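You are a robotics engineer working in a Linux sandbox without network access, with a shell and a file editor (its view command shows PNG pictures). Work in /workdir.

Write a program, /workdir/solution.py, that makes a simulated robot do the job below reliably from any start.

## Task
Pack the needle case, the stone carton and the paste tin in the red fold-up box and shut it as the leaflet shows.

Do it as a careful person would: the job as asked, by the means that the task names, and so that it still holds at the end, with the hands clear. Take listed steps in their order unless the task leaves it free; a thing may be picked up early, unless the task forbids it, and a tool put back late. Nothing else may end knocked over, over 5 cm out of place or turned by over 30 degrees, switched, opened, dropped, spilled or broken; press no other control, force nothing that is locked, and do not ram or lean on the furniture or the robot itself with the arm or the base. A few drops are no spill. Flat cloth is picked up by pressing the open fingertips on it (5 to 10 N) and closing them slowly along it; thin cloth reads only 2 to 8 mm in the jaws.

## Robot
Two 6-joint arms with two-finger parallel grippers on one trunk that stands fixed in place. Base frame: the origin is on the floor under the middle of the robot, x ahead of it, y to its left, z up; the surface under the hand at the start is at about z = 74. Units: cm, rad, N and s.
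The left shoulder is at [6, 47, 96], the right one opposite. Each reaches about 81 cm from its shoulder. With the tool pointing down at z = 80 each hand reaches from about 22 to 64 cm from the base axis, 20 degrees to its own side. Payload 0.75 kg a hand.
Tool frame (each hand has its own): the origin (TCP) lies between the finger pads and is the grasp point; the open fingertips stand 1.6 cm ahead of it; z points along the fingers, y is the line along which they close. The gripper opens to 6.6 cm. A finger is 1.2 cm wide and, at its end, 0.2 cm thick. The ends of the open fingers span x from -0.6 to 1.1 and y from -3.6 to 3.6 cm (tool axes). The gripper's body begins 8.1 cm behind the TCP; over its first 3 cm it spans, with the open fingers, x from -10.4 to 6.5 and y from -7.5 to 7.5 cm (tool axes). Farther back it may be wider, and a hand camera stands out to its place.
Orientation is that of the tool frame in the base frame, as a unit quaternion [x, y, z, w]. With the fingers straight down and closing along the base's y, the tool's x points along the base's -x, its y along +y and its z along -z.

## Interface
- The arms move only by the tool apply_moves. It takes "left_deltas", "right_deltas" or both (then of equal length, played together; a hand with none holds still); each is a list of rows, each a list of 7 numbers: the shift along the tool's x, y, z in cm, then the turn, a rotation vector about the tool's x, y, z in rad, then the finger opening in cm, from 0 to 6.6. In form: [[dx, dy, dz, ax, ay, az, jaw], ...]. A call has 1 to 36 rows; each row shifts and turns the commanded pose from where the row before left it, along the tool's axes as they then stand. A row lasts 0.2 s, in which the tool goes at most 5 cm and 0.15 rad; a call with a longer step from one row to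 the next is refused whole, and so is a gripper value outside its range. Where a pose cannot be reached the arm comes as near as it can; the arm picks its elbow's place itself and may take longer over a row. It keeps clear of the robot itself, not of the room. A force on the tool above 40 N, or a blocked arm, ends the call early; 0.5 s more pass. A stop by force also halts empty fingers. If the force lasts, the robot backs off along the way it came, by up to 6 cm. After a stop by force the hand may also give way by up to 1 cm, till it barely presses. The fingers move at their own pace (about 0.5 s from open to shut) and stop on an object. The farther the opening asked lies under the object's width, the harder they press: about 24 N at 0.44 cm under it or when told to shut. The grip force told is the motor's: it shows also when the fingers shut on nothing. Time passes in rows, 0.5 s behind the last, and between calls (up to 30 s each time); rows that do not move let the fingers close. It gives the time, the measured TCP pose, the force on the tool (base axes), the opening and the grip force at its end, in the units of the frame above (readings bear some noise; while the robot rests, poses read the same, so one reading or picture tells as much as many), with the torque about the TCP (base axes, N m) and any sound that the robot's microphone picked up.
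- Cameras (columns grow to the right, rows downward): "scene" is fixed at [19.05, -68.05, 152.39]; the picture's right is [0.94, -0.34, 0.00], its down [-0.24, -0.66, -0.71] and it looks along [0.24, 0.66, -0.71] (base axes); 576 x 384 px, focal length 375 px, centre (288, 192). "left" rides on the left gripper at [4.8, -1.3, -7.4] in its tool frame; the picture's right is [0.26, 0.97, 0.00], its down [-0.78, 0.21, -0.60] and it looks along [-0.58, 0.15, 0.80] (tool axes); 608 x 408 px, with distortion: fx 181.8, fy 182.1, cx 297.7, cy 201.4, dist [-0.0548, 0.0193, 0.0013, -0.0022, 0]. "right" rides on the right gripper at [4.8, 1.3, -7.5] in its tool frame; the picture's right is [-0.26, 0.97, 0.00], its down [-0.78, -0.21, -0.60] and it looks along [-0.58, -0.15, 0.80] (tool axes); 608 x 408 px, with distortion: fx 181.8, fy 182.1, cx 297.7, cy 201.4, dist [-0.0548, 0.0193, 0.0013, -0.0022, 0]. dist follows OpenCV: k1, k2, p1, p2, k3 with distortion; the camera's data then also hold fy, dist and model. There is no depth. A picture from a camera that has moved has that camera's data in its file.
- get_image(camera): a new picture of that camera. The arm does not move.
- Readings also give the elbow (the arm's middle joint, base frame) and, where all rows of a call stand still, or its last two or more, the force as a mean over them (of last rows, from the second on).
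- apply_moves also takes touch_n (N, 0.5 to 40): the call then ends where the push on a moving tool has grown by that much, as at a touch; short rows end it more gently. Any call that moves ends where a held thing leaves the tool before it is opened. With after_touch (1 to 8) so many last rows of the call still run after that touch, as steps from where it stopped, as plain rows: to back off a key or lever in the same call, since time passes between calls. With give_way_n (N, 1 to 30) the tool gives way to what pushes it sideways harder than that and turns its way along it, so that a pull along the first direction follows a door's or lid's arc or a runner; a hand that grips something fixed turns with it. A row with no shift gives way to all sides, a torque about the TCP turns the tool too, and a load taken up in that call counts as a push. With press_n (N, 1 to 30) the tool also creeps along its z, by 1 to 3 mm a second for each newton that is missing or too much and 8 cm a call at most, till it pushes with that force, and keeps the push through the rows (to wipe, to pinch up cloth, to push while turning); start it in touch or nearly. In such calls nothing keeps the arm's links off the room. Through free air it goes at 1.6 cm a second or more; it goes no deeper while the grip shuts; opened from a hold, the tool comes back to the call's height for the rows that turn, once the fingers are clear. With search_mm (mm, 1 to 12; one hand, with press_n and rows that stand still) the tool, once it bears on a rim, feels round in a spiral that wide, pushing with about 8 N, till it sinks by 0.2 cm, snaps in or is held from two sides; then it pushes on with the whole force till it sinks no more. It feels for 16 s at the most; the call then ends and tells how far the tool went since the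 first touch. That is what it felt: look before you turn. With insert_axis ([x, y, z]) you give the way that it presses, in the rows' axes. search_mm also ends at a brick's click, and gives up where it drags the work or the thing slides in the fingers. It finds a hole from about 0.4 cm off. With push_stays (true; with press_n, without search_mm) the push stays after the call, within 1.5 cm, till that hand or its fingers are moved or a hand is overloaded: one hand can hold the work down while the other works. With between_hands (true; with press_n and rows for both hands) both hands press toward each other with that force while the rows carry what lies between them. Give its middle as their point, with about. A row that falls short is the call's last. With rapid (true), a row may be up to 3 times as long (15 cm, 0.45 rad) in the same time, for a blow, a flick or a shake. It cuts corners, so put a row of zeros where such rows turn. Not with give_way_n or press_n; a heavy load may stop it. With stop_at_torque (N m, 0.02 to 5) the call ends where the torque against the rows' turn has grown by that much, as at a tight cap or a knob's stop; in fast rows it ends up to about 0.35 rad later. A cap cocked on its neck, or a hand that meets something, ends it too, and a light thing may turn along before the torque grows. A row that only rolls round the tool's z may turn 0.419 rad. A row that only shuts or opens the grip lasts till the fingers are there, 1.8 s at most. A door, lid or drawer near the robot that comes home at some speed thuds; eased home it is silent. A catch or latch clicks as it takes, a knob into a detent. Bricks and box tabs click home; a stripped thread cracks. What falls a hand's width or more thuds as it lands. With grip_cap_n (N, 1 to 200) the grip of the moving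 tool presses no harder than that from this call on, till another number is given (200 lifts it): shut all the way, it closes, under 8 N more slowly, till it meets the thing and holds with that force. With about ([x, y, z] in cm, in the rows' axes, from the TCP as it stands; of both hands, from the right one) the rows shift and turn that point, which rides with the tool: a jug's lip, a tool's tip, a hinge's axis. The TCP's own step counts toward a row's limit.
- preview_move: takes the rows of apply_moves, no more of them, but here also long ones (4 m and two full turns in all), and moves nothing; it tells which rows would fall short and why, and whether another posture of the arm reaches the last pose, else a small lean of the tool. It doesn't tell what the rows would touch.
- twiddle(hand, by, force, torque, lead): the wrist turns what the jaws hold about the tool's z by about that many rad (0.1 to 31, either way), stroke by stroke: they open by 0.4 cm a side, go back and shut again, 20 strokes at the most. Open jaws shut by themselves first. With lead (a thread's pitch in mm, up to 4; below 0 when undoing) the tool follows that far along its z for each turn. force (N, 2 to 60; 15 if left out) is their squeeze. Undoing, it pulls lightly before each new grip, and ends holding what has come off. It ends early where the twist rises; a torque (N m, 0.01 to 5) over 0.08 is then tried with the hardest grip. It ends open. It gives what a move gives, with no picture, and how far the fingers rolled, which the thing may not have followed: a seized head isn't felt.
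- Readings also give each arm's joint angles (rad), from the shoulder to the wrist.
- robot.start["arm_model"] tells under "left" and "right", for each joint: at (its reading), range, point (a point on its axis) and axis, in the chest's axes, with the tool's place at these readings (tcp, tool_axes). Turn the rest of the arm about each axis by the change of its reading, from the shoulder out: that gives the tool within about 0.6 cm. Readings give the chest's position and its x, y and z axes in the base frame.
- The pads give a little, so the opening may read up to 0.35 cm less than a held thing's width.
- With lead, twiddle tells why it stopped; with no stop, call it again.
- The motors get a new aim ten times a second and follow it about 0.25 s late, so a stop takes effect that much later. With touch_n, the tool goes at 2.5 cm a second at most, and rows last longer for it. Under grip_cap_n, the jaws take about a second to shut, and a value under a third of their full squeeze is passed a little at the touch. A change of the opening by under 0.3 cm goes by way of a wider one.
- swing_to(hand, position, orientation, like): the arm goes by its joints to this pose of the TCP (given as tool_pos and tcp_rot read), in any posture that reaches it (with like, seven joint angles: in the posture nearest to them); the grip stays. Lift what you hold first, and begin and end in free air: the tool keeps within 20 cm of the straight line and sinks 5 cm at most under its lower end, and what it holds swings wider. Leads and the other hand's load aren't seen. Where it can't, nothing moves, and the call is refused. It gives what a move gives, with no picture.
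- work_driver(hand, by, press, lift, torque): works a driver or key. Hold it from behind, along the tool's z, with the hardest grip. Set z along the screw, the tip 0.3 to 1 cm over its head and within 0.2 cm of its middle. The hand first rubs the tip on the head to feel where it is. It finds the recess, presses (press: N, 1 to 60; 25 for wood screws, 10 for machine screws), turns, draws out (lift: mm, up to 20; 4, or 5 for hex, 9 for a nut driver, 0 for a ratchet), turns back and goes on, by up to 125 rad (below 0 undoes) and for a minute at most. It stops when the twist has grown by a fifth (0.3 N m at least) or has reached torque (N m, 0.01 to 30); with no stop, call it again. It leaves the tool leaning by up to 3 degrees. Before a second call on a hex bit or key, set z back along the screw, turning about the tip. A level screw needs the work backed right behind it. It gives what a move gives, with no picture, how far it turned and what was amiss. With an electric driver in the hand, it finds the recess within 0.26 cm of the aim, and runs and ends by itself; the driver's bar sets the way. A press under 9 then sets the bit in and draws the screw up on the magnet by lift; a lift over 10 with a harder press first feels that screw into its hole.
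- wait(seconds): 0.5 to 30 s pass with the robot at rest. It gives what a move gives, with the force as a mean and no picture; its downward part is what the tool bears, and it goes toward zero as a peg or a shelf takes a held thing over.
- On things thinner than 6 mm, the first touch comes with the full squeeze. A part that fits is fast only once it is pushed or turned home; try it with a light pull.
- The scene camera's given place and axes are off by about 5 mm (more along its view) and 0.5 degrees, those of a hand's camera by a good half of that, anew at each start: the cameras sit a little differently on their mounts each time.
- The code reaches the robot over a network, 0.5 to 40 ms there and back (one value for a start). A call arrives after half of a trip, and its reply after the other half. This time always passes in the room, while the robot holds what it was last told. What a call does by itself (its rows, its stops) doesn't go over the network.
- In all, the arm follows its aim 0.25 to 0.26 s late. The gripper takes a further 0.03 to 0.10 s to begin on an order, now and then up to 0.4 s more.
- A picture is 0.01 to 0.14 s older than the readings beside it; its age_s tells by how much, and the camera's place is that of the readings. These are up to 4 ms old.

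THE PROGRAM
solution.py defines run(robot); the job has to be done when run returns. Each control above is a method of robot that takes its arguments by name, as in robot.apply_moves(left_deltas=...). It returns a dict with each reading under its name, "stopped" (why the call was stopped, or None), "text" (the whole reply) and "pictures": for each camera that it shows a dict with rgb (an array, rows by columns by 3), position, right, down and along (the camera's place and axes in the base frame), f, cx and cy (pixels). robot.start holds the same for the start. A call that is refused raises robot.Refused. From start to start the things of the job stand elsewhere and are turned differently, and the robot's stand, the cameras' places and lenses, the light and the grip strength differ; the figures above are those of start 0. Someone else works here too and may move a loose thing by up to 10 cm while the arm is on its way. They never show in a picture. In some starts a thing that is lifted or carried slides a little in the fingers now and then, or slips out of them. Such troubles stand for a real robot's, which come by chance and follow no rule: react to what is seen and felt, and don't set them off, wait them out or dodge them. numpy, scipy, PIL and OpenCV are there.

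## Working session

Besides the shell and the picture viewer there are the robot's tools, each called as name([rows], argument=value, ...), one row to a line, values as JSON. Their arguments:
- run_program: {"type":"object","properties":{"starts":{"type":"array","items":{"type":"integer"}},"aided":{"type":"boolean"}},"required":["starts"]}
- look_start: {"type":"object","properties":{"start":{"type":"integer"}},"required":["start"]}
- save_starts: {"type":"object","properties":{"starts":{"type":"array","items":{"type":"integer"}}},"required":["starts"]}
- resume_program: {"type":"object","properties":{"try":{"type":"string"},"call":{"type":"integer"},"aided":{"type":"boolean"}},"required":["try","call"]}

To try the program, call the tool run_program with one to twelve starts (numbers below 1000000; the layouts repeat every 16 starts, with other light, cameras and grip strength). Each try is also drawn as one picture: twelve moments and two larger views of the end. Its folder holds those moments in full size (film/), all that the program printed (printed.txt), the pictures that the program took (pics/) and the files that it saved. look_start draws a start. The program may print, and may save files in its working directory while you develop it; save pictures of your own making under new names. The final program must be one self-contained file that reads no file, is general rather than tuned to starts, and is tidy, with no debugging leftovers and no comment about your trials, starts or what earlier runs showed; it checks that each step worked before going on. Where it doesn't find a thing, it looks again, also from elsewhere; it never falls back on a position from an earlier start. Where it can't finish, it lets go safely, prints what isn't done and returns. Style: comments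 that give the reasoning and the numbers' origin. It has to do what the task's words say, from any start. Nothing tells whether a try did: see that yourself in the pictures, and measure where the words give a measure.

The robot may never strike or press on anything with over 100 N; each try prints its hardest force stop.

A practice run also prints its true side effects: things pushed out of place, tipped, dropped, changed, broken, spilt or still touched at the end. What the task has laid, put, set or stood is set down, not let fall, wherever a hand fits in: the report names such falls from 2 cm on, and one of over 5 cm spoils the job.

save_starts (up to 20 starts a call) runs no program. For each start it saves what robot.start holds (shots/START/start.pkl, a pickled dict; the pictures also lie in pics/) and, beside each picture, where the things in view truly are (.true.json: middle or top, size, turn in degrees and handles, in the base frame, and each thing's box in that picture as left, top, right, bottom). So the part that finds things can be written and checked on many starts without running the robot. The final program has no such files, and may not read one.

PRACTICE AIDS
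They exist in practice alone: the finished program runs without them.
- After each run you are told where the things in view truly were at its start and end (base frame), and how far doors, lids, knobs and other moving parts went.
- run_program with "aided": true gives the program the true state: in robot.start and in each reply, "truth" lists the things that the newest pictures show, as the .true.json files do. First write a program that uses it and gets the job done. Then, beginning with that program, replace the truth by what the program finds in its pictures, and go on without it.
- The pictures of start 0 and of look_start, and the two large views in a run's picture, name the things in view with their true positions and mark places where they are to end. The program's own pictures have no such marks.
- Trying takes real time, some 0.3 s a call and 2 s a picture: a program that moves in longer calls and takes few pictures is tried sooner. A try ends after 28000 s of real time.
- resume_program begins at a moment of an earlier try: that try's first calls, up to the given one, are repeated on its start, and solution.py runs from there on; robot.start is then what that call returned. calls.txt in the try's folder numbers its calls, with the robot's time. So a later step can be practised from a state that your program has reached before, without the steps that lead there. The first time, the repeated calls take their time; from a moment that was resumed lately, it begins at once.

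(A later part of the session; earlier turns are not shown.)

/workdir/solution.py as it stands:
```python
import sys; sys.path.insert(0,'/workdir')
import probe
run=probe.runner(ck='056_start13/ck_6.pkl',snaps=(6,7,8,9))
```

```bash
cd /workdir && ls && wc -l src/*.py && python3 build.py && cat build.py go.sh && cat runs/058_start13/log.txt | head -150
```

```text
__pycache__
an1.py
an2.py
an3.py
an4.py
an5.py
an6.py
an7.py
build.py
cal15.pkl
clean.py
ed.py
full.py
go.sh
lg.py
lib
mont.py
pics
probe.py
rect.py
runs
shots
slack.py
solution.py
src
start0
t1.py
t2.py
t3.py
ti.py
tops.py
v
  124 src/1_geometry.py
   67 src/2_pictures.py
  291 src/3_box.py
  313 src/4_arms.py
  151 src/5_calibration.py
  210 src/6_items.py
  417 src/7_folds.py
  320 src/8_job.py
 1893 total
"""python3 build.py -> full.py (with dev lines) and clean.py (without)."""
import glob
text = "\n\n".join(open(f).read() for f in sorted(glob.glob("/workdir/src/*.py")))
open("/workdir/full.py", "w").write(text.replace("import re\n", "import re\nimport probe as dev\n", 1))
open("/workdir/clean.py", "w").write("".join(l for l in text.splitlines(True) if not l.rstrip().endswith("# dev")))
for n, l in enumerate(open("/workdir/clean.py"), 1):
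    if len(l) > 121: print("long line", n, l[:60])
#!/bin/bash
# go.sh 'runner args' : build and write the development solution.py
cd /workdir && python3 build.py && python3 -c "import full" && printf "import sys; sys.path.insert(0,'/workdir')\nimport probe\nrun=probe.runner($1)\n" > solution.py
STAGE 6 fold the lid's wings #329 t=663 real 0
  LOOK #338 t=676 votes 163/31 at [ 39.7  -8.9 361.7] err 0.4 -0.3 -0 | front 90(89) be- 91(89) fe- 90(77?) top 85(89) inner 95(90) s- 92(89) fe+ 90(90) s+ 90(89) be+ 92(92)
   travel [-2.2 -0.   0.7] 0.4
    . above [22.19  0.23  1.17] w 6.59 F [ 2. -2.  3.] tilt 16
    . low [22.22  0.3   0.08] w 6.59 F [-8.  6.  4.] tilt 16
    . edge [21.38  0.36  0.13] w 4.44 F [-6.  5.  2.] tilt 16
    . down [21.43  0.42  0.12] w 4.51 F [13. -1. 10.] tilt 16
    . top [13.67  0.39 14.65] w 4.4 F [10. -6. -1.] tilt 16
     snap top #349 w-=44 w+=3
  LOOK #353 t=707 votes 313/6 at [ 40.1  -8.4 361.7] err 0.5 -0.2 -0 | w- 8(9) fe- 90(77?) inner 95(90?)
   travel [-0.3  1.6] 1.3
  LOOK #362 t=722 votes 158/14 at [ 39.8  -8.9 360.9] err 0.3 -0.3 -0 | fe- 90(77?) inner 95(90)
  LOOK #368 t=731 votes 161/11 at [ 39.4  -9.  360.5] err 0.3 -0.4 -1 | fe- 90(77?) inner 95(90)
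    . above [22.53  0.23  1.19] w 6.59 F [3. 4. 2.] tilt 32
    . low [21.75  0.03  0.08] w 6.59 F [2. 6. 3.] tilt 32
    . edge [21.26  0.02  0.03] w 5.33 F [4. 8. 3.] tilt 32
    . down [21.3  -0.07  0.05] w 5.48 F [11.  5. -2.] tilt 32
    . top [13.95  0.72 14.17] w 5.33 F [7. 8. 0.] tilt 32
     snap top #381 w-=25 w+=40
  LOOK #385 t=762 votes 258/3 at [ 39.1  -8.8 359.1] err 0.5 -0.3 0 | w- 16(14) fe- 90(77?) inner 95(91?) w+ 8(9)
    . edge [4.15 0.14 0.11] w 6.59 F [8. 1. 7.] tilt 30
    . over [-2.42  0.14  1.28] w 3.29 F [ 3. -0.  6.] tilt 30
     snap over #393 w+=157
  LOOK #397 t=793 votes 277/9 at [ 39.2  -8.7 359.9] err 0.4 -0.2 -0 | fe- 90(77?) top 84(88) inner 95(91?) w+ 95(93)
    . edge [3.86 0.09 0.18] w 6.59 F [10. 10.  1.] tilt 30
    . over [-1.9  -0.01  1.32] w 3.18 F [6. 4. 6.] tilt 30
     snap over #405 w-=156
  LOOK #409 t=823 votes 182/12 at [ 39.   -8.7 359.7] err 0.4 -0.3 -0 | w- 94(93) fe- 90(77?) inner 95(91)
CHECKPOINT 7 call 409
STAGE 7 pack the things #409 t=823 real 132
   travel [0.6 1.6] 1.3
  LOOK #418 t=838 votes 146/15 at [ 39.   -3.6 360.6] err 0.4 -0.2 -0 | w- 97(93) fe- 90(77?) inner 95(91)
  LOOK #427 t=851 votes 136/15 at [ 38.4  -3.1 360.2] err 0.4 -0.3 -1 | w- 98(93) fe- 90(77?) top 84(88) inner 95(91)
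  ITEM #429 needle [ 43.6  42.7 241.6] 0.18 err 0.7 -0.2 -1 z 0.9 tilt 0
  ITEM #431 needle [43.6 42.5 62.2] 0.14 err 0.7 -0.4 -1 z 0.9 tilt 0
   held (array([ 42.54,  -2.71, 269.95]), (12.5, 3.4, 1.9), np.float64(0.13287794937698985)) [ 42.68  -2.86 270.25] -0.3479936661591836
  ITEM #437 needle [42.5 -2.7 89.8] 0.18 err 0.4 -0.5 -0 z 1.2 tilt 0
  ITEM #439 stone  [ 28.2 -50.8  86.3] 0.04 err -0.1 -0.1 -1 z 1.0 tilt 0
  ITEM #441 stone  [ 28.2 -50.8  86.4] 0.04 err -0.1 -0.1 -1 z 1.0 tilt 0
   held (array([35.86, -0.15, -0.21]), (8.5, 3.0, 2.0), np.float64(0.02989901149612522)) [35.87  0.21  0.25] -0.27802258550393333
  ITEM #448 stone  [ 35.6  -0.1 180.9] 0.06 err 0.4 -0.3 -0 z 1.3 tilt 0
  ITEM #450 paste  [32.4 38.3 -8.9] 0.11 err 0.7 -0.3 0 z 1.0 tilt 0
  ITEM #452 paste  [32.4 38.3 13.3] 0.11 err 0.7 -0.3 0 z 1.0 tilt 0
   held (array([36.06, -5.48, 18.74]), (5.4, 5.4, 2.0), np.float64(0.16302280298528024)) [ 35.99  -5.49 270.25] -0.407145755528191
  ITEM #458 paste  [35.9 -5.4  5.7] 0.13 err 0.4 -0.6 0 z 1.3 tilt 0
CHECKPOINT 8 call 458
STAGE 8 raise the back wall and fold the flap #458 t=910 real 196
  LOOK #461 t=913 votes 384/12 at [ 38.3  -3.  360. ] err 0.3 -0.2 -1 | w- 97(93) fe- 90(90?) top 83(88) inner 95(91)
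   wing 0.18
     snap lifted #467 lid=8 back=84
  LOOK #471 t=936 votes 310/52 at [ 38.4  -3.2 359.2] err 0.3 -0.3 -1 | back 26(29) top 83(88)
   flap 0.18
     snap curled #476 lid=13 flap=113 back=10
  LOOK #481 t=961 votes 340/38 at [ 38.3  -3.3 359.4] err 0.3 -0.4 -1 | flap 61(63) back 22(22) top 83(88)
CHECKPOINT 9 call 482
STAGE 9 shut the lid #482 t=965 real 286
     snap raised #486 lid=33 back=83 inner=93
    . low [ 0.02 -0.3   4.03] w 6.59 F [8. 6. 4.] tilt 0
     snap low #489 lid=64 back=91
     snap at flap #492 lid=70
     snap pushed #494 lid=75 flap=109 back=88
     snap entered #496 lid=82 flap=106
    . shut [-3.13  0.13  5.14] w 0.0 F [-2.  2.  4.] tilt 0
     snap shut #500 lid=94 flap=85 be+=90
  LOOK #506 t=1010 votes 403/2 at [ 38.4  -4.2 359.3] err 0.4 -0.3 -1 | lid 90(94) flap 70(85)
CHECKPOINT 10 call 506
END #509 t=1018 real 367
```

```bash
cd /workdir && cat src/1_geometry.py src/2_pictures.py
```

```text
"""Fold a mailer box from its flat blank, pack three things in it and shut it.

The arms' readings are off by several degrees and card has to be met within a millimetre or two, so the program
first calibrates both arms on the blank. From then on it keeps a model of the box (its place and the angle of
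every crease), fits it to new pictures after each step and repeats a step that the pictures do not bear out.
A crease springs back to about 0.6 of the widest angle that it has been at, so each is folded well past square.

Units: cm, N and s; angles are in degrees, those of the joints in rad. A pose is a 4 x 4 matrix.
"""
import re
from contextlib import suppress

import cv2
import numpy as np
from scipy.optimize import least_squares
from scipy.spatial.transform import Rotation

TABLE_Z = 74.0
AHEAD, LEFT, UP = np.eye(3)
NO_PUSH = np.zeros(3)


class Stuck(Exception):
    """Something cannot be done; the text says what."""


# ---------------------------------------------------------------------------------------------------- geometry

def vec(*numbers):
    return np.array(numbers, float)


def unit(v):
    return np.asarray(v, float) / np.linalg.norm(v)


def sin(degrees):
    return np.sin(np.radians(degrees))


def cos(degrees):
    return np.cos(np.radians(degrees))


def tan(degrees):
    return np.tan(np.radians(degrees))


def wrapped(degrees, period=360):
    return (degrees + period / 2) % period - period / 2


def turn(rotation_vector):
    return cv2.Rodrigues(np.asarray(rotation_vector, float))[0]


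def turn_vector(matrix):
    return Rotation.from_matrix(matrix).as_rotvec()


def about(axis, degrees):
    return turn(unit(axis) * np.radians(degrees))


def pose(rotation=np.eye(3), position=(0, 0, 0)):
    T = np.eye(4)
    T[:3, :3], T[:3, 3] = rotation, position
    return T


def lying(x, y, yaw):
    """Frame of a thing that lies on the table."""
    return pose(about(UP, yaw), (x, y, TABLE_Z))


def inverse(T):
    return pose(T[:3, :3].T, -T[:3, :3].T @ T[:3, 3])


def carry(T, points):
    return np.asarray(points, float) @ T[:3, :3].T + T[:3, 3]


def raised(T, height):
    return pose(T[:3, :3], T[:3, 3] + UP * height)


def backed(T, distance):
    """The tool pose T drawn back along its fingers."""
    return T @ pose(position=(0, 0, -distance))


def nudged(T, x):
    """T shifted by x[:3] and turned by x[3:6] along its own axes."""
    return T @ pose(turn(np.radians(x[3:6])), x[:3])


def difference(A, B):
    """The six numbers that nudge A to B."""
    D = inverse(A) @ B
    return np.r_[D[:3, 3], np.degrees(turn_vector(D[:3, :3]))]


def blend(A, B, share):
    return nudged(A, share * difference(A, B))


def gap(A, B):
    """Distance and angle (rad) between two poses."""
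    cosine = (np.trace(A[:3, :3].T @ B[:3, :3]) - 1) / 2
    return np.linalg.norm(A[:3, 3] - B[:3, 3]), np.arccos(np.clip(cosine, -1, 1))


def between(rows, steps):
    """The rows after the first, each reached in so many even steps."""
    rows = np.array(rows, float)
    return [a + (b - a) * k / steps for a, b in zip(rows, rows[1:]) for k in range(1, steps + 1)]


def tool_axes(along, jaw):
    """Rotation with z along the fingers and y as near to `jaw` as it can be."""
    z = unit(along)
    x = unit(np.cross(jaw, z))
    return np.column_stack([x, np.cross(z, x), z])
# ---------------------------------------------------------------------------------------------------- pictures

class Picture:
    """One picture, freed of lens distortion; `place` is the camera's pose in the base frame."""

    def __init__(self, data, place=None):
        u, _, vt = np.linalg.svd(np.column_stack([data["right"], data["down"], data["along"]]))
        self.place = pose(u @ vt, data["position"]) if place is None else place
        self.focal = vec(data["f"], data.get("fy", data["f"]))
        self.centre = vec(data["cx"], data["cy"]) - 0.5
        rgb = np.ascontiguousarray(data["rgb"])
        self.data = data  # dev
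        if "dist" in data:
            lens = np.array([[self.focal[0], 0, self.centre[0]], [0, self.focal[1], self.centre[1]], [0, 0, 1]])
            rgb = cv2.undistort(rgb, lens, np.asarray(data["dist"], float))
        self.size = vec(rgb.shape[1], rgb.shape[0])
        self.rgb = cv2.GaussianBlur(rgb.astype(np.float32), (0, 0), 0.6)
        # All measures are ratios to the table's brightness, so exposure drops out. `red` is 1 on card, `light`
        # is 1 on the table, and both are 0 on the black robot.
        r, g, b = cv2.split(self.rgb)
        white = np.percentile(g, 90)
        self.red = np.clip(((r - np.maximum(g, b)) / (r + 0.12 * white) - 0.16) / 0.18, 0, 1)
        self.light = np.clip((g / white - 0.22) / 0.15, 0, 1) * (1 - self.red)
        self.green = g / white
        self.shade = np.log(r + 0.1 * white)

    def pixels(self, points):
        """Pixels of points that are given in the camera's frame."""
        return points[..., :2] / np.maximum(points[..., 2:], 1e-3) * self.focal + self.centre

    def project(self, points):
        return self.pixels(carry(inverse(self.place), points))

    def rays(self, pixels):
        """Directions in the camera's frame, one unit deep."""
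        return np.column_stack([(pixels - self.centre) / self.focal, np.ones(len(pixels))])

    def on_level(self, pixels, z):
        """Where the pixels' rays come down to the height z; very far off for rays that do not."""
        rays = self.rays(pixels) @ self.place[:3, :3].T
        return self.place[:3, 3] + rays * ((z - self.place[2, 3]) / np.minimum(rays[:, 2], -1e-3))[:, None]

    def inside(self, pixels):
        return np.all((pixels > 3) & (pixels < self.size - 4), axis=-1)

    def from_above(self, image):
        """`image` as a map of the table."""
        return sample(image, self.project(MAP))


def sample(image, pixels):
    pixels = np.clip(pixels, -9, 9999).astype(np.float32)
    return cv2.remap(image, pixels[..., 0], pixels[..., 1], cv2.INTER_LINEAR)


# Maps of the table have a cell every half centimetre, with rows along x and columns along y.
CELL = 0.5
MAP = np.stack(np.meshgrid(np.arange(0, 90, CELL), np.arange(-70, 70, CELL), [TABLE_Z], indexing="ij"), -1)[:, :, 0]


def footprint(outlines, margin=0.0):
    """Map of the cells that lie in the outlines (base frame) or within `margin` of them."""
    clear = np.ones(MAP.shape[:2], np.uint8)
    for outline in outlines:
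        cells = (np.asarray(outline)[:, :2] - MAP[0, 0, :2]) / CELL
        cv2.fillPoly(clear, [np.round(cells[:, ::-1] * 8).astype(np.int32)], 0, shift=3)
    return cv2.distanceTransform(clear, cv2.DIST_L2, 5) * CELL <= margin
```

```bash
cd /workdir && cat src/3_box.py src/5_calibration.py
```

```text
# ---------------------------------------------------------------------------------------------------- the box

# The blank in its own frame: x across, y from the front wall to the lid, z up from the table. The measures are
# those of this make of box, taken from close pictures of the flat blank.
CARD = 0.3
SIDE_X, WALL_Y, EAR_Y, WALL = 9.14, 8.66, 8.31, 4.8
TOP_Y, INNER_Y, LID_Y, FLAP_Y, WING_X = -13.45, -14.15, 13.47, 29.75, 8.68
SIDE, WING, INNER, FLAP = 4.83, 4.07, 4.65, 3.85        # widths of the free panels
HEIGHT = WALL + CARD
SIGN = {1: "+", -1: "-"}


def blank_panels():
    """For each panel: the panel it hangs on, a point on its crease, the crease's axis and its flat outline."""
    def both_halves(*half):
        return [*half] + [(-x, y) for x, y in reversed(half)]

    panels = {
        "base": (None, (0, 0), (1, 0), both_halves((SIDE_X, -WALL_Y), (SIDE_X, WALL_Y))),
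        "front": ("base", (0, -WALL_Y), (-1, 0), both_halves((9.15, TOP_Y), (9.15, -WALL_Y))),
        "top": ("front", (0, TOP_Y), (-1, 0), both_halves((9.0, INNER_Y), (9.0, TOP_Y))),
        "inner": ("top", (0, INNER_Y), (-1, 0),
                  both_halves((3.3, -18.8), (3.5, -19.1), (6.7, -19.1), (6.9, -18.8), (8.6, -18.8), (8.8, INNER_Y))),
        "back": ("base", (0, WALL_Y), (1, 0), both_halves((9.1, WALL_Y), (9.1, LID_Y))),
        "lid": ("back", (0, LID_Y), (1, 0), both_halves((WING_X, LID_Y), (WING_X, FLAP_Y))),
        "flap": ("lid", (0, FLAP_Y), (1, 0), both_halves((8.2, FLAP_Y), (7.05, 33.6))),
    }
    for s, sign in SIGN.items():
        def half(*points):
            return [(s * x, y) for x, y in points][::s]

        side = "side" + sign
        panels[side] = ("base", (s * SIDE_X, 0), (0, -s),
                        half((SIDE_X, -EAR_Y), (13.97, -EAR_Y), (13.97, EAR_Y), (SIDE_X, EAR_Y)))
        panels["front ear" + sign] = (side, (0, -EAR_Y), (-1, 0), half(
            (9.45, -14.2), (12.8, -14.2), (13.8, -12.3), (13.8, -EAR_Y), (9.45, -EAR_Y)))
        panels["back ear" + sign] = (side, (0, EAR_Y), (1, 0), half(
            (9.45, EAR_Y), (13.8, EAR_Y), (13.8, 11.9), (12.7, 13.8), (9.45, 13.8)))
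        panels["wing" + sign] = ("lid", (s * WING_X, 0), (0, -s), half(
            (WING_X, 14.0), (9.9, 14.6), (11.2, 16.0), (12.75, 18.5), (12.75, 27.5), (WING_X, 28.9)))
    return {name: (parent, vec(*point, CARD / 2), vec(*axis, 0), np.array(outline, float))
            for name, (parent, point, axis, outline) in panels.items()}


PANELS = blank_panels()
CREASES = list(PANELS)[1:]
OUTLINES = [outline for *_, outline in PANELS.values()]
SLOTS = [np.array([(a, -7.76), (b, -7.76), (b, -8.12), (a, -8.12)]) for a, b in ((3.3, 6.9), (-6.9, -3.3))]
GRID, CORNER = 0.02, vec(-15, -20)


def blank_raster():
    """The blank as a fine raster of panel numbers, for quick ray tests."""
    labels = np.full((int(55 / GRID), int(30 / GRID)), 255, np.uint8)
    for number, outline in [*enumerate(OUTLINES)] + [(255, slot) for slot in SLOTS]:
        cv2.fillPoly(labels, [np.round((outline - CORNER) / GRID).astype(np.int32)], number)
    return labels


def blank_rim(step=0.5):
    """Points along the outlines of both faces: panel number, place, direction and outward normal."""
    rows = []
    for number, outline in [*enumerate(OUTLINES)] + [(0, slot) for slot in SLOTS]:
        for a, b in zip(outline, np.roll(outline, -1, 0)):
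            n, t = int(np.ceil(np.linalg.norm(b - a) / step)), unit(b - a)
            rows += [[number, *(a + (k + 0.5) / n * (b - a)), z, *t, 0, t[1], -t[0], 0]
                     for k in range(n) for z in (0, CARD)]
    rows = np.array(rows)
    return rows[:, 0].astype(int), rows[:, 1:4], rows[:, 4:7], rows[:, 7:10]


RASTER = blank_raster()
RIM_PANEL, RIM_POINT, RIM_ALONG, RIM_OUT = blank_rim()


def flat_outlines(place):
    return [outline @ about(UP, place[2])[:2, :2].T + place[:2] for outline in OUTLINES]


def panel_poses(angles):
    """Where each panel's flat coordinates lie in the box's frame."""
    poses = {"base": np.eye(4)}
    for name in CREASES:
        parent, point, axis, _ = PANELS[name]
        R = turn(axis * np.radians(angles.get(name, 0.0)))
        poses[name] = poses[parent] @ pose(R, point - R @ point)
    return poses


def panel_frames(box_pose, angles):
    return box_pose @ np.array(list(panel_poses(angles).values()))


def placed(frames, panel, points):
    return np.einsum("nij,nj->ni", frames[panel, :3, :3], points) + frames[panel, :3, 3]


def cast(frames, rays):
    """First panel on each ray and its depth; `frames` are the panels' poses in the camera's frame."""
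    first, depth = np.full(len(rays), -1), np.full(len(rays), np.inf)
    for number, T in enumerate(frames):
        eye, d = -T[:3, 3] @ T[:3, :3], rays @ T[:3, :3]
        for z in (0.0, CARD / 2, CARD):
            t = (z - eye[2]) / np.where(np.abs(d[:, 2]) < 1e-9, 1e-9, d[:, 2])
            cell = (eye[:2] + t[:, None] * d[:, :2] - CORNER) / GRID + 0.5
            cell = np.clip(cell, 0, vec(*RASTER.shape[::-1]) - 1).astype(int)
            hit = (RASTER[cell[:, 1], cell[:, 0]] == number) & (t > 0) & (t < depth)
            first[hit], depth[hit] = number, t[hit]
    return first, depth


def visible_rim(picture, frames):
    """Rim points that make an edge: numbers, pixels, outward normals, whether no card is behind, weights."""
    P = placed(frames, RIM_PANEL, RIM_POINT)
    uv = picture.pixels(P)
    keep = np.flatnonzero((P[:, 2] > 1.5) & picture.inside(uv))
    P, uv, panel = P[keep], uv[keep], RIM_PANEL[keep]
    along = picture.pixels(placed(frames, panel, RIM_POINT[keep] + 0.05 * RIM_ALONG[keep])) - uv
    length = np.linalg.norm(along, axis=1) + 1e-9
    normal = np.column_stack([along[:, 1], -along[:, 0]]) / length[:, None]
    # Outward is away from the middle of the card's thickness, a little way in from the rim.
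    core = RIM_POINT[keep] * [1, 1, 0] + [0, 0, CARD / 2] - CARD / 2 * RIM_OUT[keep]
    core = picture.pixels(placed(frames, panel, core)) - uv
    normal *= -np.sign(np.sum(core * normal, axis=1))[:, None]
    _, own = cast(frames, picture.rays(uv - 0.3 * normal))
    beyond, depth = cast(frames, picture.rays(uv + 1.2 * normal))
    seen = np.abs(own - P[:, 2]) < 0.25 + 0.03 * P[:, 2]
    alone = beyond < 0
    # Card shows against card only where the two face different ways, and so differ in shade.
    facing = np.abs(np.sum(frames[panel, :3, 2] * frames[beyond, :3, 2], axis=1))
    good = seen & (alone | (beyond != panel) & (facing < 0.9) & (depth > P[:, 2] + 0.8))
    # Far stretches of the rim crowd into few pixels and count for less.
    return keep[good], uv[good], normal[good], alone[good], np.minimum(1, 2.5 * length[good])


def find_edges(picture, uv, normal, alone, reach):
    """How many pixels along each normal the picture's edge lies, and how clear it is (0 to 1)."""
    steps = np.arange(-reach - 3, reach + 4, dtype=float)
    line = uv[:, None] + steps[None, :, None] * normal[:, None]
    red, light, green, shade = (sample(i, line) for i in (picture.red, picture.light, picture.green, picture.shade))
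    # Against the table green rises by 0.2 or more within two pixels; between panels the shade steps by about 12 %.
    rise = green[:, 3:-1] - green[:, 1:-3]
    free = np.maximum(rise, 0) * red[:, :-4] * np.maximum(light[:, 4:], light[:, 3:-1]) / 0.2
    step = np.abs(shade[:, 3:-1] - shade[:, 1:-3]) * red[:, :-4] * red[:, 2:-2] * red[:, 4:] / 0.12
    strength = np.where(alone[:, None], free, step)
    peaks = (strength[:, 1:-1] >= strength[:, :-2]) & (strength[:, 1:-1] >= strength[:, 2:])
    clear, offsets = np.minimum(strength[:, 1:-1], 1) * peaks, steps[3:-3]
    rows, best = np.arange(len(uv)), np.argmax(clear * (1 - 0.5 * (offsets / (reach + 1)) ** 2), axis=1)
    a, b, c = (np.where(alone[:, None], rise, step)[rows, best + k] for k in range(3))
    fine = np.clip(0.5 * (a - c) / np.minimum(a - 2 * b + c, -1e-6), -0.7, 0.7)     # top of a parabola
    return offsets[best] + fine, clear[rows, best] * (clear[rows, best] > 0.3)


def fit_edges(pictures, frames_for, start, spread, reaches=(24, 16, 10, 6, 4, 3, 2), prior=None):
    """Fit the numbers x so that the rim, as frames_for(x) puts it before each camera, lies on the pictures' edges.

    Each number is expected within `spread` of `prior`. Gives x, its covariance and the count of matched points.
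    """
    x = np.array(start, float)
    prior = x.copy() if prior is None else prior
    trust = np.diag(np.asarray(spread, float) ** -2)
    for reach in reaches:
        now, moved = frames_for(x), [frames_for(x + 1e-3 * e) for e in np.eye(len(x))]
        J, miss, weight = [np.zeros((0, len(x)))], [np.zeros(0)], [np.zeros(0)]
        for k, picture in enumerate(pictures):
            index, uv, normal, alone, share = visible_rim(picture, now[k])
            if len(index):
                offset, clear = find_edges(picture, uv, normal, alone, reach)
                shifts = [picture.pixels(placed(m[k], RIM_PANEL[index], RIM_POINT[index])) - uv for m in moved]
                J.append(np.einsum("pni,ni->np", np.array(shifts), normal) / 1e-3)
                miss.append(offset)
                weight.append(clear * share * np.where(alone, 1.0, 0.4))
        J, miss, weight = np.vstack(J), np.concatenate(miss), np.concatenate(weight)
        scale, change = max(0.7, reach / 3.5), np.zeros(len(x))
        for _ in range(5):
            # Outliers fade out. Neighbouring points err alike, so each counts as if it were 2.5 times less sure.
            w = weight / (1 + ((miss - J @ change) / scale) ** 2) ** 1.5 / (2.5 * scale) ** 2
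            H = J.T @ (w[:, None] * J) + trust
            change = np.linalg.solve(H, J.T @ (w * miss) + trust @ (prior - x))
        x += change
    return x, np.linalg.inv(H), float(np.sum(weight * np.exp(-0.5 * (miss - J @ change) ** 2)))


def support(picture, frames):
    """Rim that lies on an edge of the picture counts for the model, rim in plain view that does not against it."""
    _, uv, normal, alone, share = visible_rim(picture, frames)
    if not len(uv):
        return 0.0
    offset, clear = find_edges(picture, uv, normal, alone, 4)
    in_view = sample(picture.red + picture.light, uv[None])[0]
    return (share * np.where(alone, 1.0, 0.6)) @ (clear * np.exp(-0.5 * (offset / 1.7) ** 2) - 0.3 * in_view)


def votes(picture, frames):
    """How much of the free rim has card within and table beyond it, and how much has them the wrong way round."""
    _, uv, normal, alone, share = visible_rim(picture, frames)
    if not alone.any():
        return np.zeros(2)
    across = uv[alone, None] + vec(-3, 3)[None, :, None] * normal[alone, None]
    red, light = sample(picture.red, across), sample(picture.light, across)
    return share[alone] @ np.column_stack([red[:, 0] * light[:, 1], np.maximum(light[:, 0], red[:, 1])])


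def find_flat_blank(pictures):
    """Place (x, y, yaw) of the flat blank, wherever it lies, and the share of it that shows red."""
    red, light = sum(p.from_above(p.red) for p in pictures), sum(p.from_above(p.light) for p in pictures)
    half = 76       # cells; the blank's farthest corner is 69 from its origin
    evidence = np.pad((red - light) / np.maximum(1, red + light), half).astype(np.float32)
    found = []
    for yaw in range(0, 360, 4):
        place = vec(*MAP[half, half, :2], yaw)
        shape, wider = (footprint(flat_outlines(place), m)[:2 * half + 1, :2 * half + 1] for m in (0, 2))
        # Red counts for a place within the outline, and against it in a band round the outline.
        score = cv2.matchTemplate(evidence, (2.0 * shape - wider).astype(np.float32), cv2.TM_CCORR)
        i, j = np.unravel_index(np.argmax(score), score.shape)
        seen = np.maximum(evidence[i:i + 2 * half + 1, j:j + 2 * half + 1], 0)[shape].mean()
        found.append((score[i, j], vec(*MAP[i, j, :2], yaw), seen))
    return max(found, key=lambda entry: entry[0])[1:]


class Box:
    """What is known of the box: its place (x, y, yaw) and the angle of each crease."""

    def __init__(self, place):
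        self.place, self.angles = np.array(place, float), dict.fromkeys(CREASES, 0.0)

    @property
    def frame(self):
        return lying(*self.place)

    def at(self, x, y, z=0.0):
        return carry(self.frame, (x, y, z))

    def way(self, x, y):
        return self.frame[:3, :3] @ vec(x, y, 0)

    def panel(self, name, angles):
        """Pose of a panel's flat coordinates in the base frame if the creases stood at `angles`."""
        return self.frame @ panel_poses(angles)[name]

    def crease(self, name, along=0.0, inward=False):
        """Frame on the table under a crease: x out across the flat panel (or inward), y along the crease, z up."""
        _, point, axis, _ = PANELS[name]
        out = np.cross(UP, axis) * (-1 if inward else 1)
        return self.frame @ pose(np.column_stack([out, np.cross(UP, out), UP]), point * [1, 1, 0] + along * abs(axis))

    def fit(self, pictures, guesses, scanned):
        """Fit the model to the pictures and tell whether they agree.

        The fit starts from each guess at some creases; then each `scanned` crease is tried at all its angles.
        """
        loose = {name: 3 for name, angle in self.angles.items() if abs(angle) > 3}
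        loose.update({name: 10 for guess in (*guesses, scanned) for name in guess})
        names, n = list(loose), 3 + len(loose)

        def frames_for(x):
            frames = panel_frames(lying(*x[:3]), {**self.angles, **dict(zip(names, x[3:n]))})
            return [inverse(nudged(p.place, own)) @ frames for p, own in zip(pictures, x[n:].reshape(-1, 6))]

        def score(x):
            return sum(support(p, frames) for p, frames in zip(pictures, frames_for(x)))

        # Each calibrated camera may still be off by half a millimetre and 0.3 degrees.
        spread = np.r_[1, 1, 3, list(loose.values()), ([0.05] * 3 + [0.3] * 3) * len(pictures)]
        starts = [np.r_[self.place, [guess.get(name, self.angles[name]) for name in names], [0] * 6 * len(pictures)]
                  for guess in guesses or [{}]]
        x = max((fit_edges(pictures, frames_for, start, spread)[0] for start in starts), key=score)
        for name in scanned:
            k = 3 + names.index(name)
            start = max((np.r_[x[:k], a, x[k + 1:]] for a in range(-60 * ("ear" in name), 111, 5)), key=score)
            other = fit_edges(pictures, frames_for, start, spread, (6, 4, 3, 2))[0]
            if score(other) > score(x) + 1.5:
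                x = other
        pro, contra = sum(votes(p, frames) for p, frames in zip(pictures, frames_for(x)))
        dev.fitted(self, pictures, frames_for(x), x[:3], dict(zip(names, x[3:n])), pro, contra, (guesses, scanned))  # dev
        if pro < 15 or contra > 0.6 * pro:
            return False
        self.place = x[:3]
        self.angles.update(zip(names, x[3:n]))
        return True

    def search(self, pictures):
        """Move the model, by up to 12 cm and 30 degrees, to where most of its card shows red."""
        points = placed(panel_frames(np.eye(4), self.angles), RIM_PANEL, RIM_POINT - 0.8 * RIM_OUT)[::7]
        shifts = np.array([(x, y, 0) for x in range(-12, 13) for y in range(-12, 13)], float)
        found = []
        for swing in range(-30, 31, 5):
            P = carry(lying(*self.place + vec(0, 0, swing)), points) + shifts[:, None]
            score = sum(sample(p.red - p.light, p.project(P)).sum(axis=1) for p in pictures)
            found.append((score.max(), shifts[np.argmax(score)] + vec(0, 0, swing)))
        self.place = self.place + max(found, key=lambda entry: entry[0])[1]
# ---------------------------------------------------------------------------------------------------- calibration

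def viewpoints(arm, middle):
    """Poses that show `middle` from places well apart in all three wrist joints, drawn in where the reach needs it."""
    out = unit((middle - arm.kin.shoulder) * [1, 1, 0])
    across = np.cross(UP, out)
    for swerve, roll, height, tilt in ((0, 0, 24, 15), (28, -55, 20, 20), (-25, 10, 17, 32),
                                       (-20, 75, 22, 10), (10, -110, 15, 30), (5, 30, 13, 10)):
        along = -UP + out * tan(tilt) + across * arm.side * tan(swerve)
        R = tool_axes(along, across) @ about(UP, roll * arm.side)
        gaze = R @ vec(-0.12, 0, 1)
        T = pose(R, middle + gaze * height / gaze[2])
        for _ in range(40):
            # The robot's own platform ends at x = 18, and the gripper is 9 cm wide on either side.
            if arm.reaches(T, margin=0.2) and T[0, 3] > 27:
                yield T
                break
            T = pose(R, T[:3, 3] + (AHEAD if T[0, 3] <= 27 else -out))


def camera_over_blank(picture, guess, unsure):
    """The camera's pose in the flat blank's frame and its covariance."""
    def frames_for(x):
        return [panel_frames(inverse(nudged(guess, x)), {})]

    # Uncalibrated, a hand camera looks up to 6 degrees past where it is thought to.
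    starts, spread = [np.zeros(6)], [2, 2, 2, 6, 6, 6]
    if unsure:
        starts += [vec(0, 0, 0, a, b, c) for a in (-6, 0, 6) for b in (-6, 0, 6) for c in (-5, 5)]
    fits = [fit_edges([picture], frames_for, x, spread, (24, 16, 10, 6, 3), starts[0]) for x in starts]
    x = max(fits, key=lambda fit: fit[2])[0]
    x, covariance, matched = fit_edges([picture], frames_for, x, spread, (4, 3, 2), starts[0])
    dev.say("   camera", round(matched), x)  # dev
    return nudged(guess, x), covariance


def finger_corners(arm):
    """Per open finger, in the tool frame: a point up its front edge, the tip's two corners, one up its back edge."""
    return [np.array([(1.1, y * (1.22 if y * arm.side < 0 else 1.21), 0.3), (0.89, y, 1.6),
                      (-0.14, y, 1.6), (-0.84, y * 1.075, 0.3)]) for y in (-OPEN / 2, OPEN / 2)]


def see_fingertips(arm, pictures):
    """Pixels of the four tip corners. The fingers are what stays dark in all pictures of the hand's camera."""
    bright = np.percentile([np.exp(p.shade) for p in pictures], 75, axis=0).astype(np.float32)
    shifts = np.array([(a, b) for a in range(-22, 23) for b in range(-22, 23)], float)
    steps = np.arange(-5, 5.01, 0.25)

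    def along_edges(corners):
        for a, b in zip(corners, corners[1:]):
            normal = unit(vec(b[1] - a[1], a[0] - b[0]))
            normal *= np.sign(((a + b) / 2 - corners.mean(axis=0)) @ normal)
            yield a + np.linspace(0.18, 0.85, 12)[:, None] * (b - a), normal

    found = []
    for finger in finger_corners(arm):
        # Shift the nominal outline to where it is darkest within, then fit a line to each edge and cross them.
        corners = pictures[0].pixels(carry(inverse(arm.mount), finger))
        score = sum(np.minimum(np.log(sample(bright, P + shifts[:, None] + 2.5 * n)
                                      / sample(bright, P + shifts[:, None] - 2.5 * n)), 0.8).sum(axis=1)
                    for P, n in along_edges(corners))
        corners = corners + shifts[np.argmax(score)]
        for _ in range(3):
            lines = []
            for P, n in along_edges(corners):
                profile = sample(bright, P[:, None] + steps[None, :, None] * n)
                rise = profile[:, 6:] - profile[:, :-6]
                rise = np.maximum(rise - 0.5 * rise.max(axis=1, keepdims=True), 0)
                edge = P + ((rise @ steps[3:-3]) / (rise.sum(axis=1) + 1e-9))[:, None] * n
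                dx, dy, x, y = cv2.fitLine(edge.astype(np.float32), cv2.DIST_HUBER, 0, 0.01, 0.01).ravel()
                lines.append(vec(dy, -dx, dx * y - dy * x))
            for k in (0, 1):
                crossing = np.cross(lines[k], lines[k + 1])
                corners[[3 * k, 1 + k]] += crossing[:2] / crossing[2] - corners[1 + k]
        found.append(corners[1:3])
    return np.vstack(found)


def solve_calibration(sightings, tips, blank):
    """The blank's place, six joint offsets and six of the camera's mount per arm, and the rms miss in sigmas.

    `sightings` is {arm: [(joints, camera's pose in the blank's frame, covariance), ...]}.
    """
    def misses(x):
        box, out = lying(*x[:3]), [(x[:3] - blank) / [1, 1, 0.7]]
        for arm, own in zip(sightings, x[3:].reshape(-1, 12)):
            mount = nudged(arm.mount, own[6:])
            # The wrist's readings are off by some degrees; a camera sits some millimetres off its place.
            out.append(own / [1.5, 1.5, 1.5, 5, 3, 5, 0.25, 0.25, 0.25, 0.4, 0.4, 0.4])
            for joints, camera, covariance in sightings[arm]:
                d = difference(camera, inverse(box) @ arm.kin.forward(joints + np.radians(own[:6])) @ mount)
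                slack = np.diag([0.06] * 3 + [0.2] * 3) ** 2        # play in the joints
                out.append(np.linalg.solve(np.linalg.cholesky(covariance + slack), d))
            if arm in tips:
                picture, pixels = tips[arm]
                corners = np.vstack([finger[1:3] for finger in finger_corners(arm)])
                out.append((picture.pixels(carry(inverse(mount), corners)) - pixels).ravel() / 0.7)
        return np.concatenate(out)

    fit = least_squares(misses, np.r_[blank, np.zeros(12 * len(sightings))], loss="soft_l1", f_scale=2.0)
    return fit.x[:3], fit.x[3:].reshape(-1, 12), np.sqrt(np.mean(fit.fun ** 2))


def locate_blank(robot):
    """The flat blank's place and the fixed camera's picture; the hand cameras help where that shows too little."""
    scene = robot.picture()
    blank, seen = find_flat_blank([scene])
    if seen < 0.6:
        blank, seen = find_flat_blank([scene] + [robot.picture(arm) for arm in robot.arms])
    if seen < 0.3:
        raise Stuck("no camera shows the flat box")
    dev.say("   blank", blank, seen)  # dev
    view = inverse(scene.place)
    return fit_edges([scene], lambda x: [panel_frames(view @ lying(*x), {})], blank, [2, 2, 4], (8, 5, 3))[0], scene


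def calibrate(robot):
    """Find the errors of both arms and all cameras, with the flat blank as the target. Gives the box."""
    for arm in robot.arms:
        robot.swing(arm, arm.parked())
    blank, scene = locate_blank(robot)
    for _ in range(3):
        sightings, tips = {}, {}
        for arm in robot.arms:
            pictures, sightings[arm], own, seen_at = [], [], np.zeros(12), blank
            for T in viewpoints(arm, carry(lying(*blank), (0, 3, 0))):
                robot.travel({arm: T})
                pictures.append(robot.picture(arm))
                guess = arm.kin.forward(arm.joints + np.radians(own[:6])) @ nudged(arm.mount, own[6:])
                seen = camera_over_blank(pictures[-1], inverse(lying(*seen_at)) @ guess, len(pictures) < 3)
                sightings[arm].append((arm.joints, *seen))
                seen_at, (own,), _ = solve_calibration({arm: sightings[arm]}, {}, blank)
            tips[arm] = pictures[0], see_fingertips(arm, pictures)
            robot.travel({arm: arm.parked()})
        place, found, miss = solve_calibration(sightings, tips, blank)
        dev.say("   calibration", place, found, miss)  # dev
        # It counts only if the blank has not been moved meanwhile.
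        before, (blank, scene) = blank, locate_blank(robot)
        if np.linalg.norm(blank[:2] - before[:2]) < 0.5 and abs(wrapped(blank[2] - before[2])) < 1.5 and miss < 1.5:
            break
    else:
        raise Stuck("the pictures of the flat box do not agree with each other")
    for arm, own in zip(robot.arms, found):
        motor = arm.motor_joints(arm.goal)
        arm.offsets, arm.mount = np.radians(own[:6]), nudged(arm.mount, own[6:])
        arm.goal = arm.kin.forward(motor + arm.offsets)
    guess = inverse(lying(*place)) @ scene.place
    error = fit_edges([scene], lambda x: [panel_frames(inverse(nudged(guess, x)), {})], np.zeros(6),
                      [0.7, 0.7, 1.2, 0.6, 0.6, 0.6], (8, 5, 3, 2))[0]
    robot.scene_place = nudged(scene.place, error)
    return Box(place)
```

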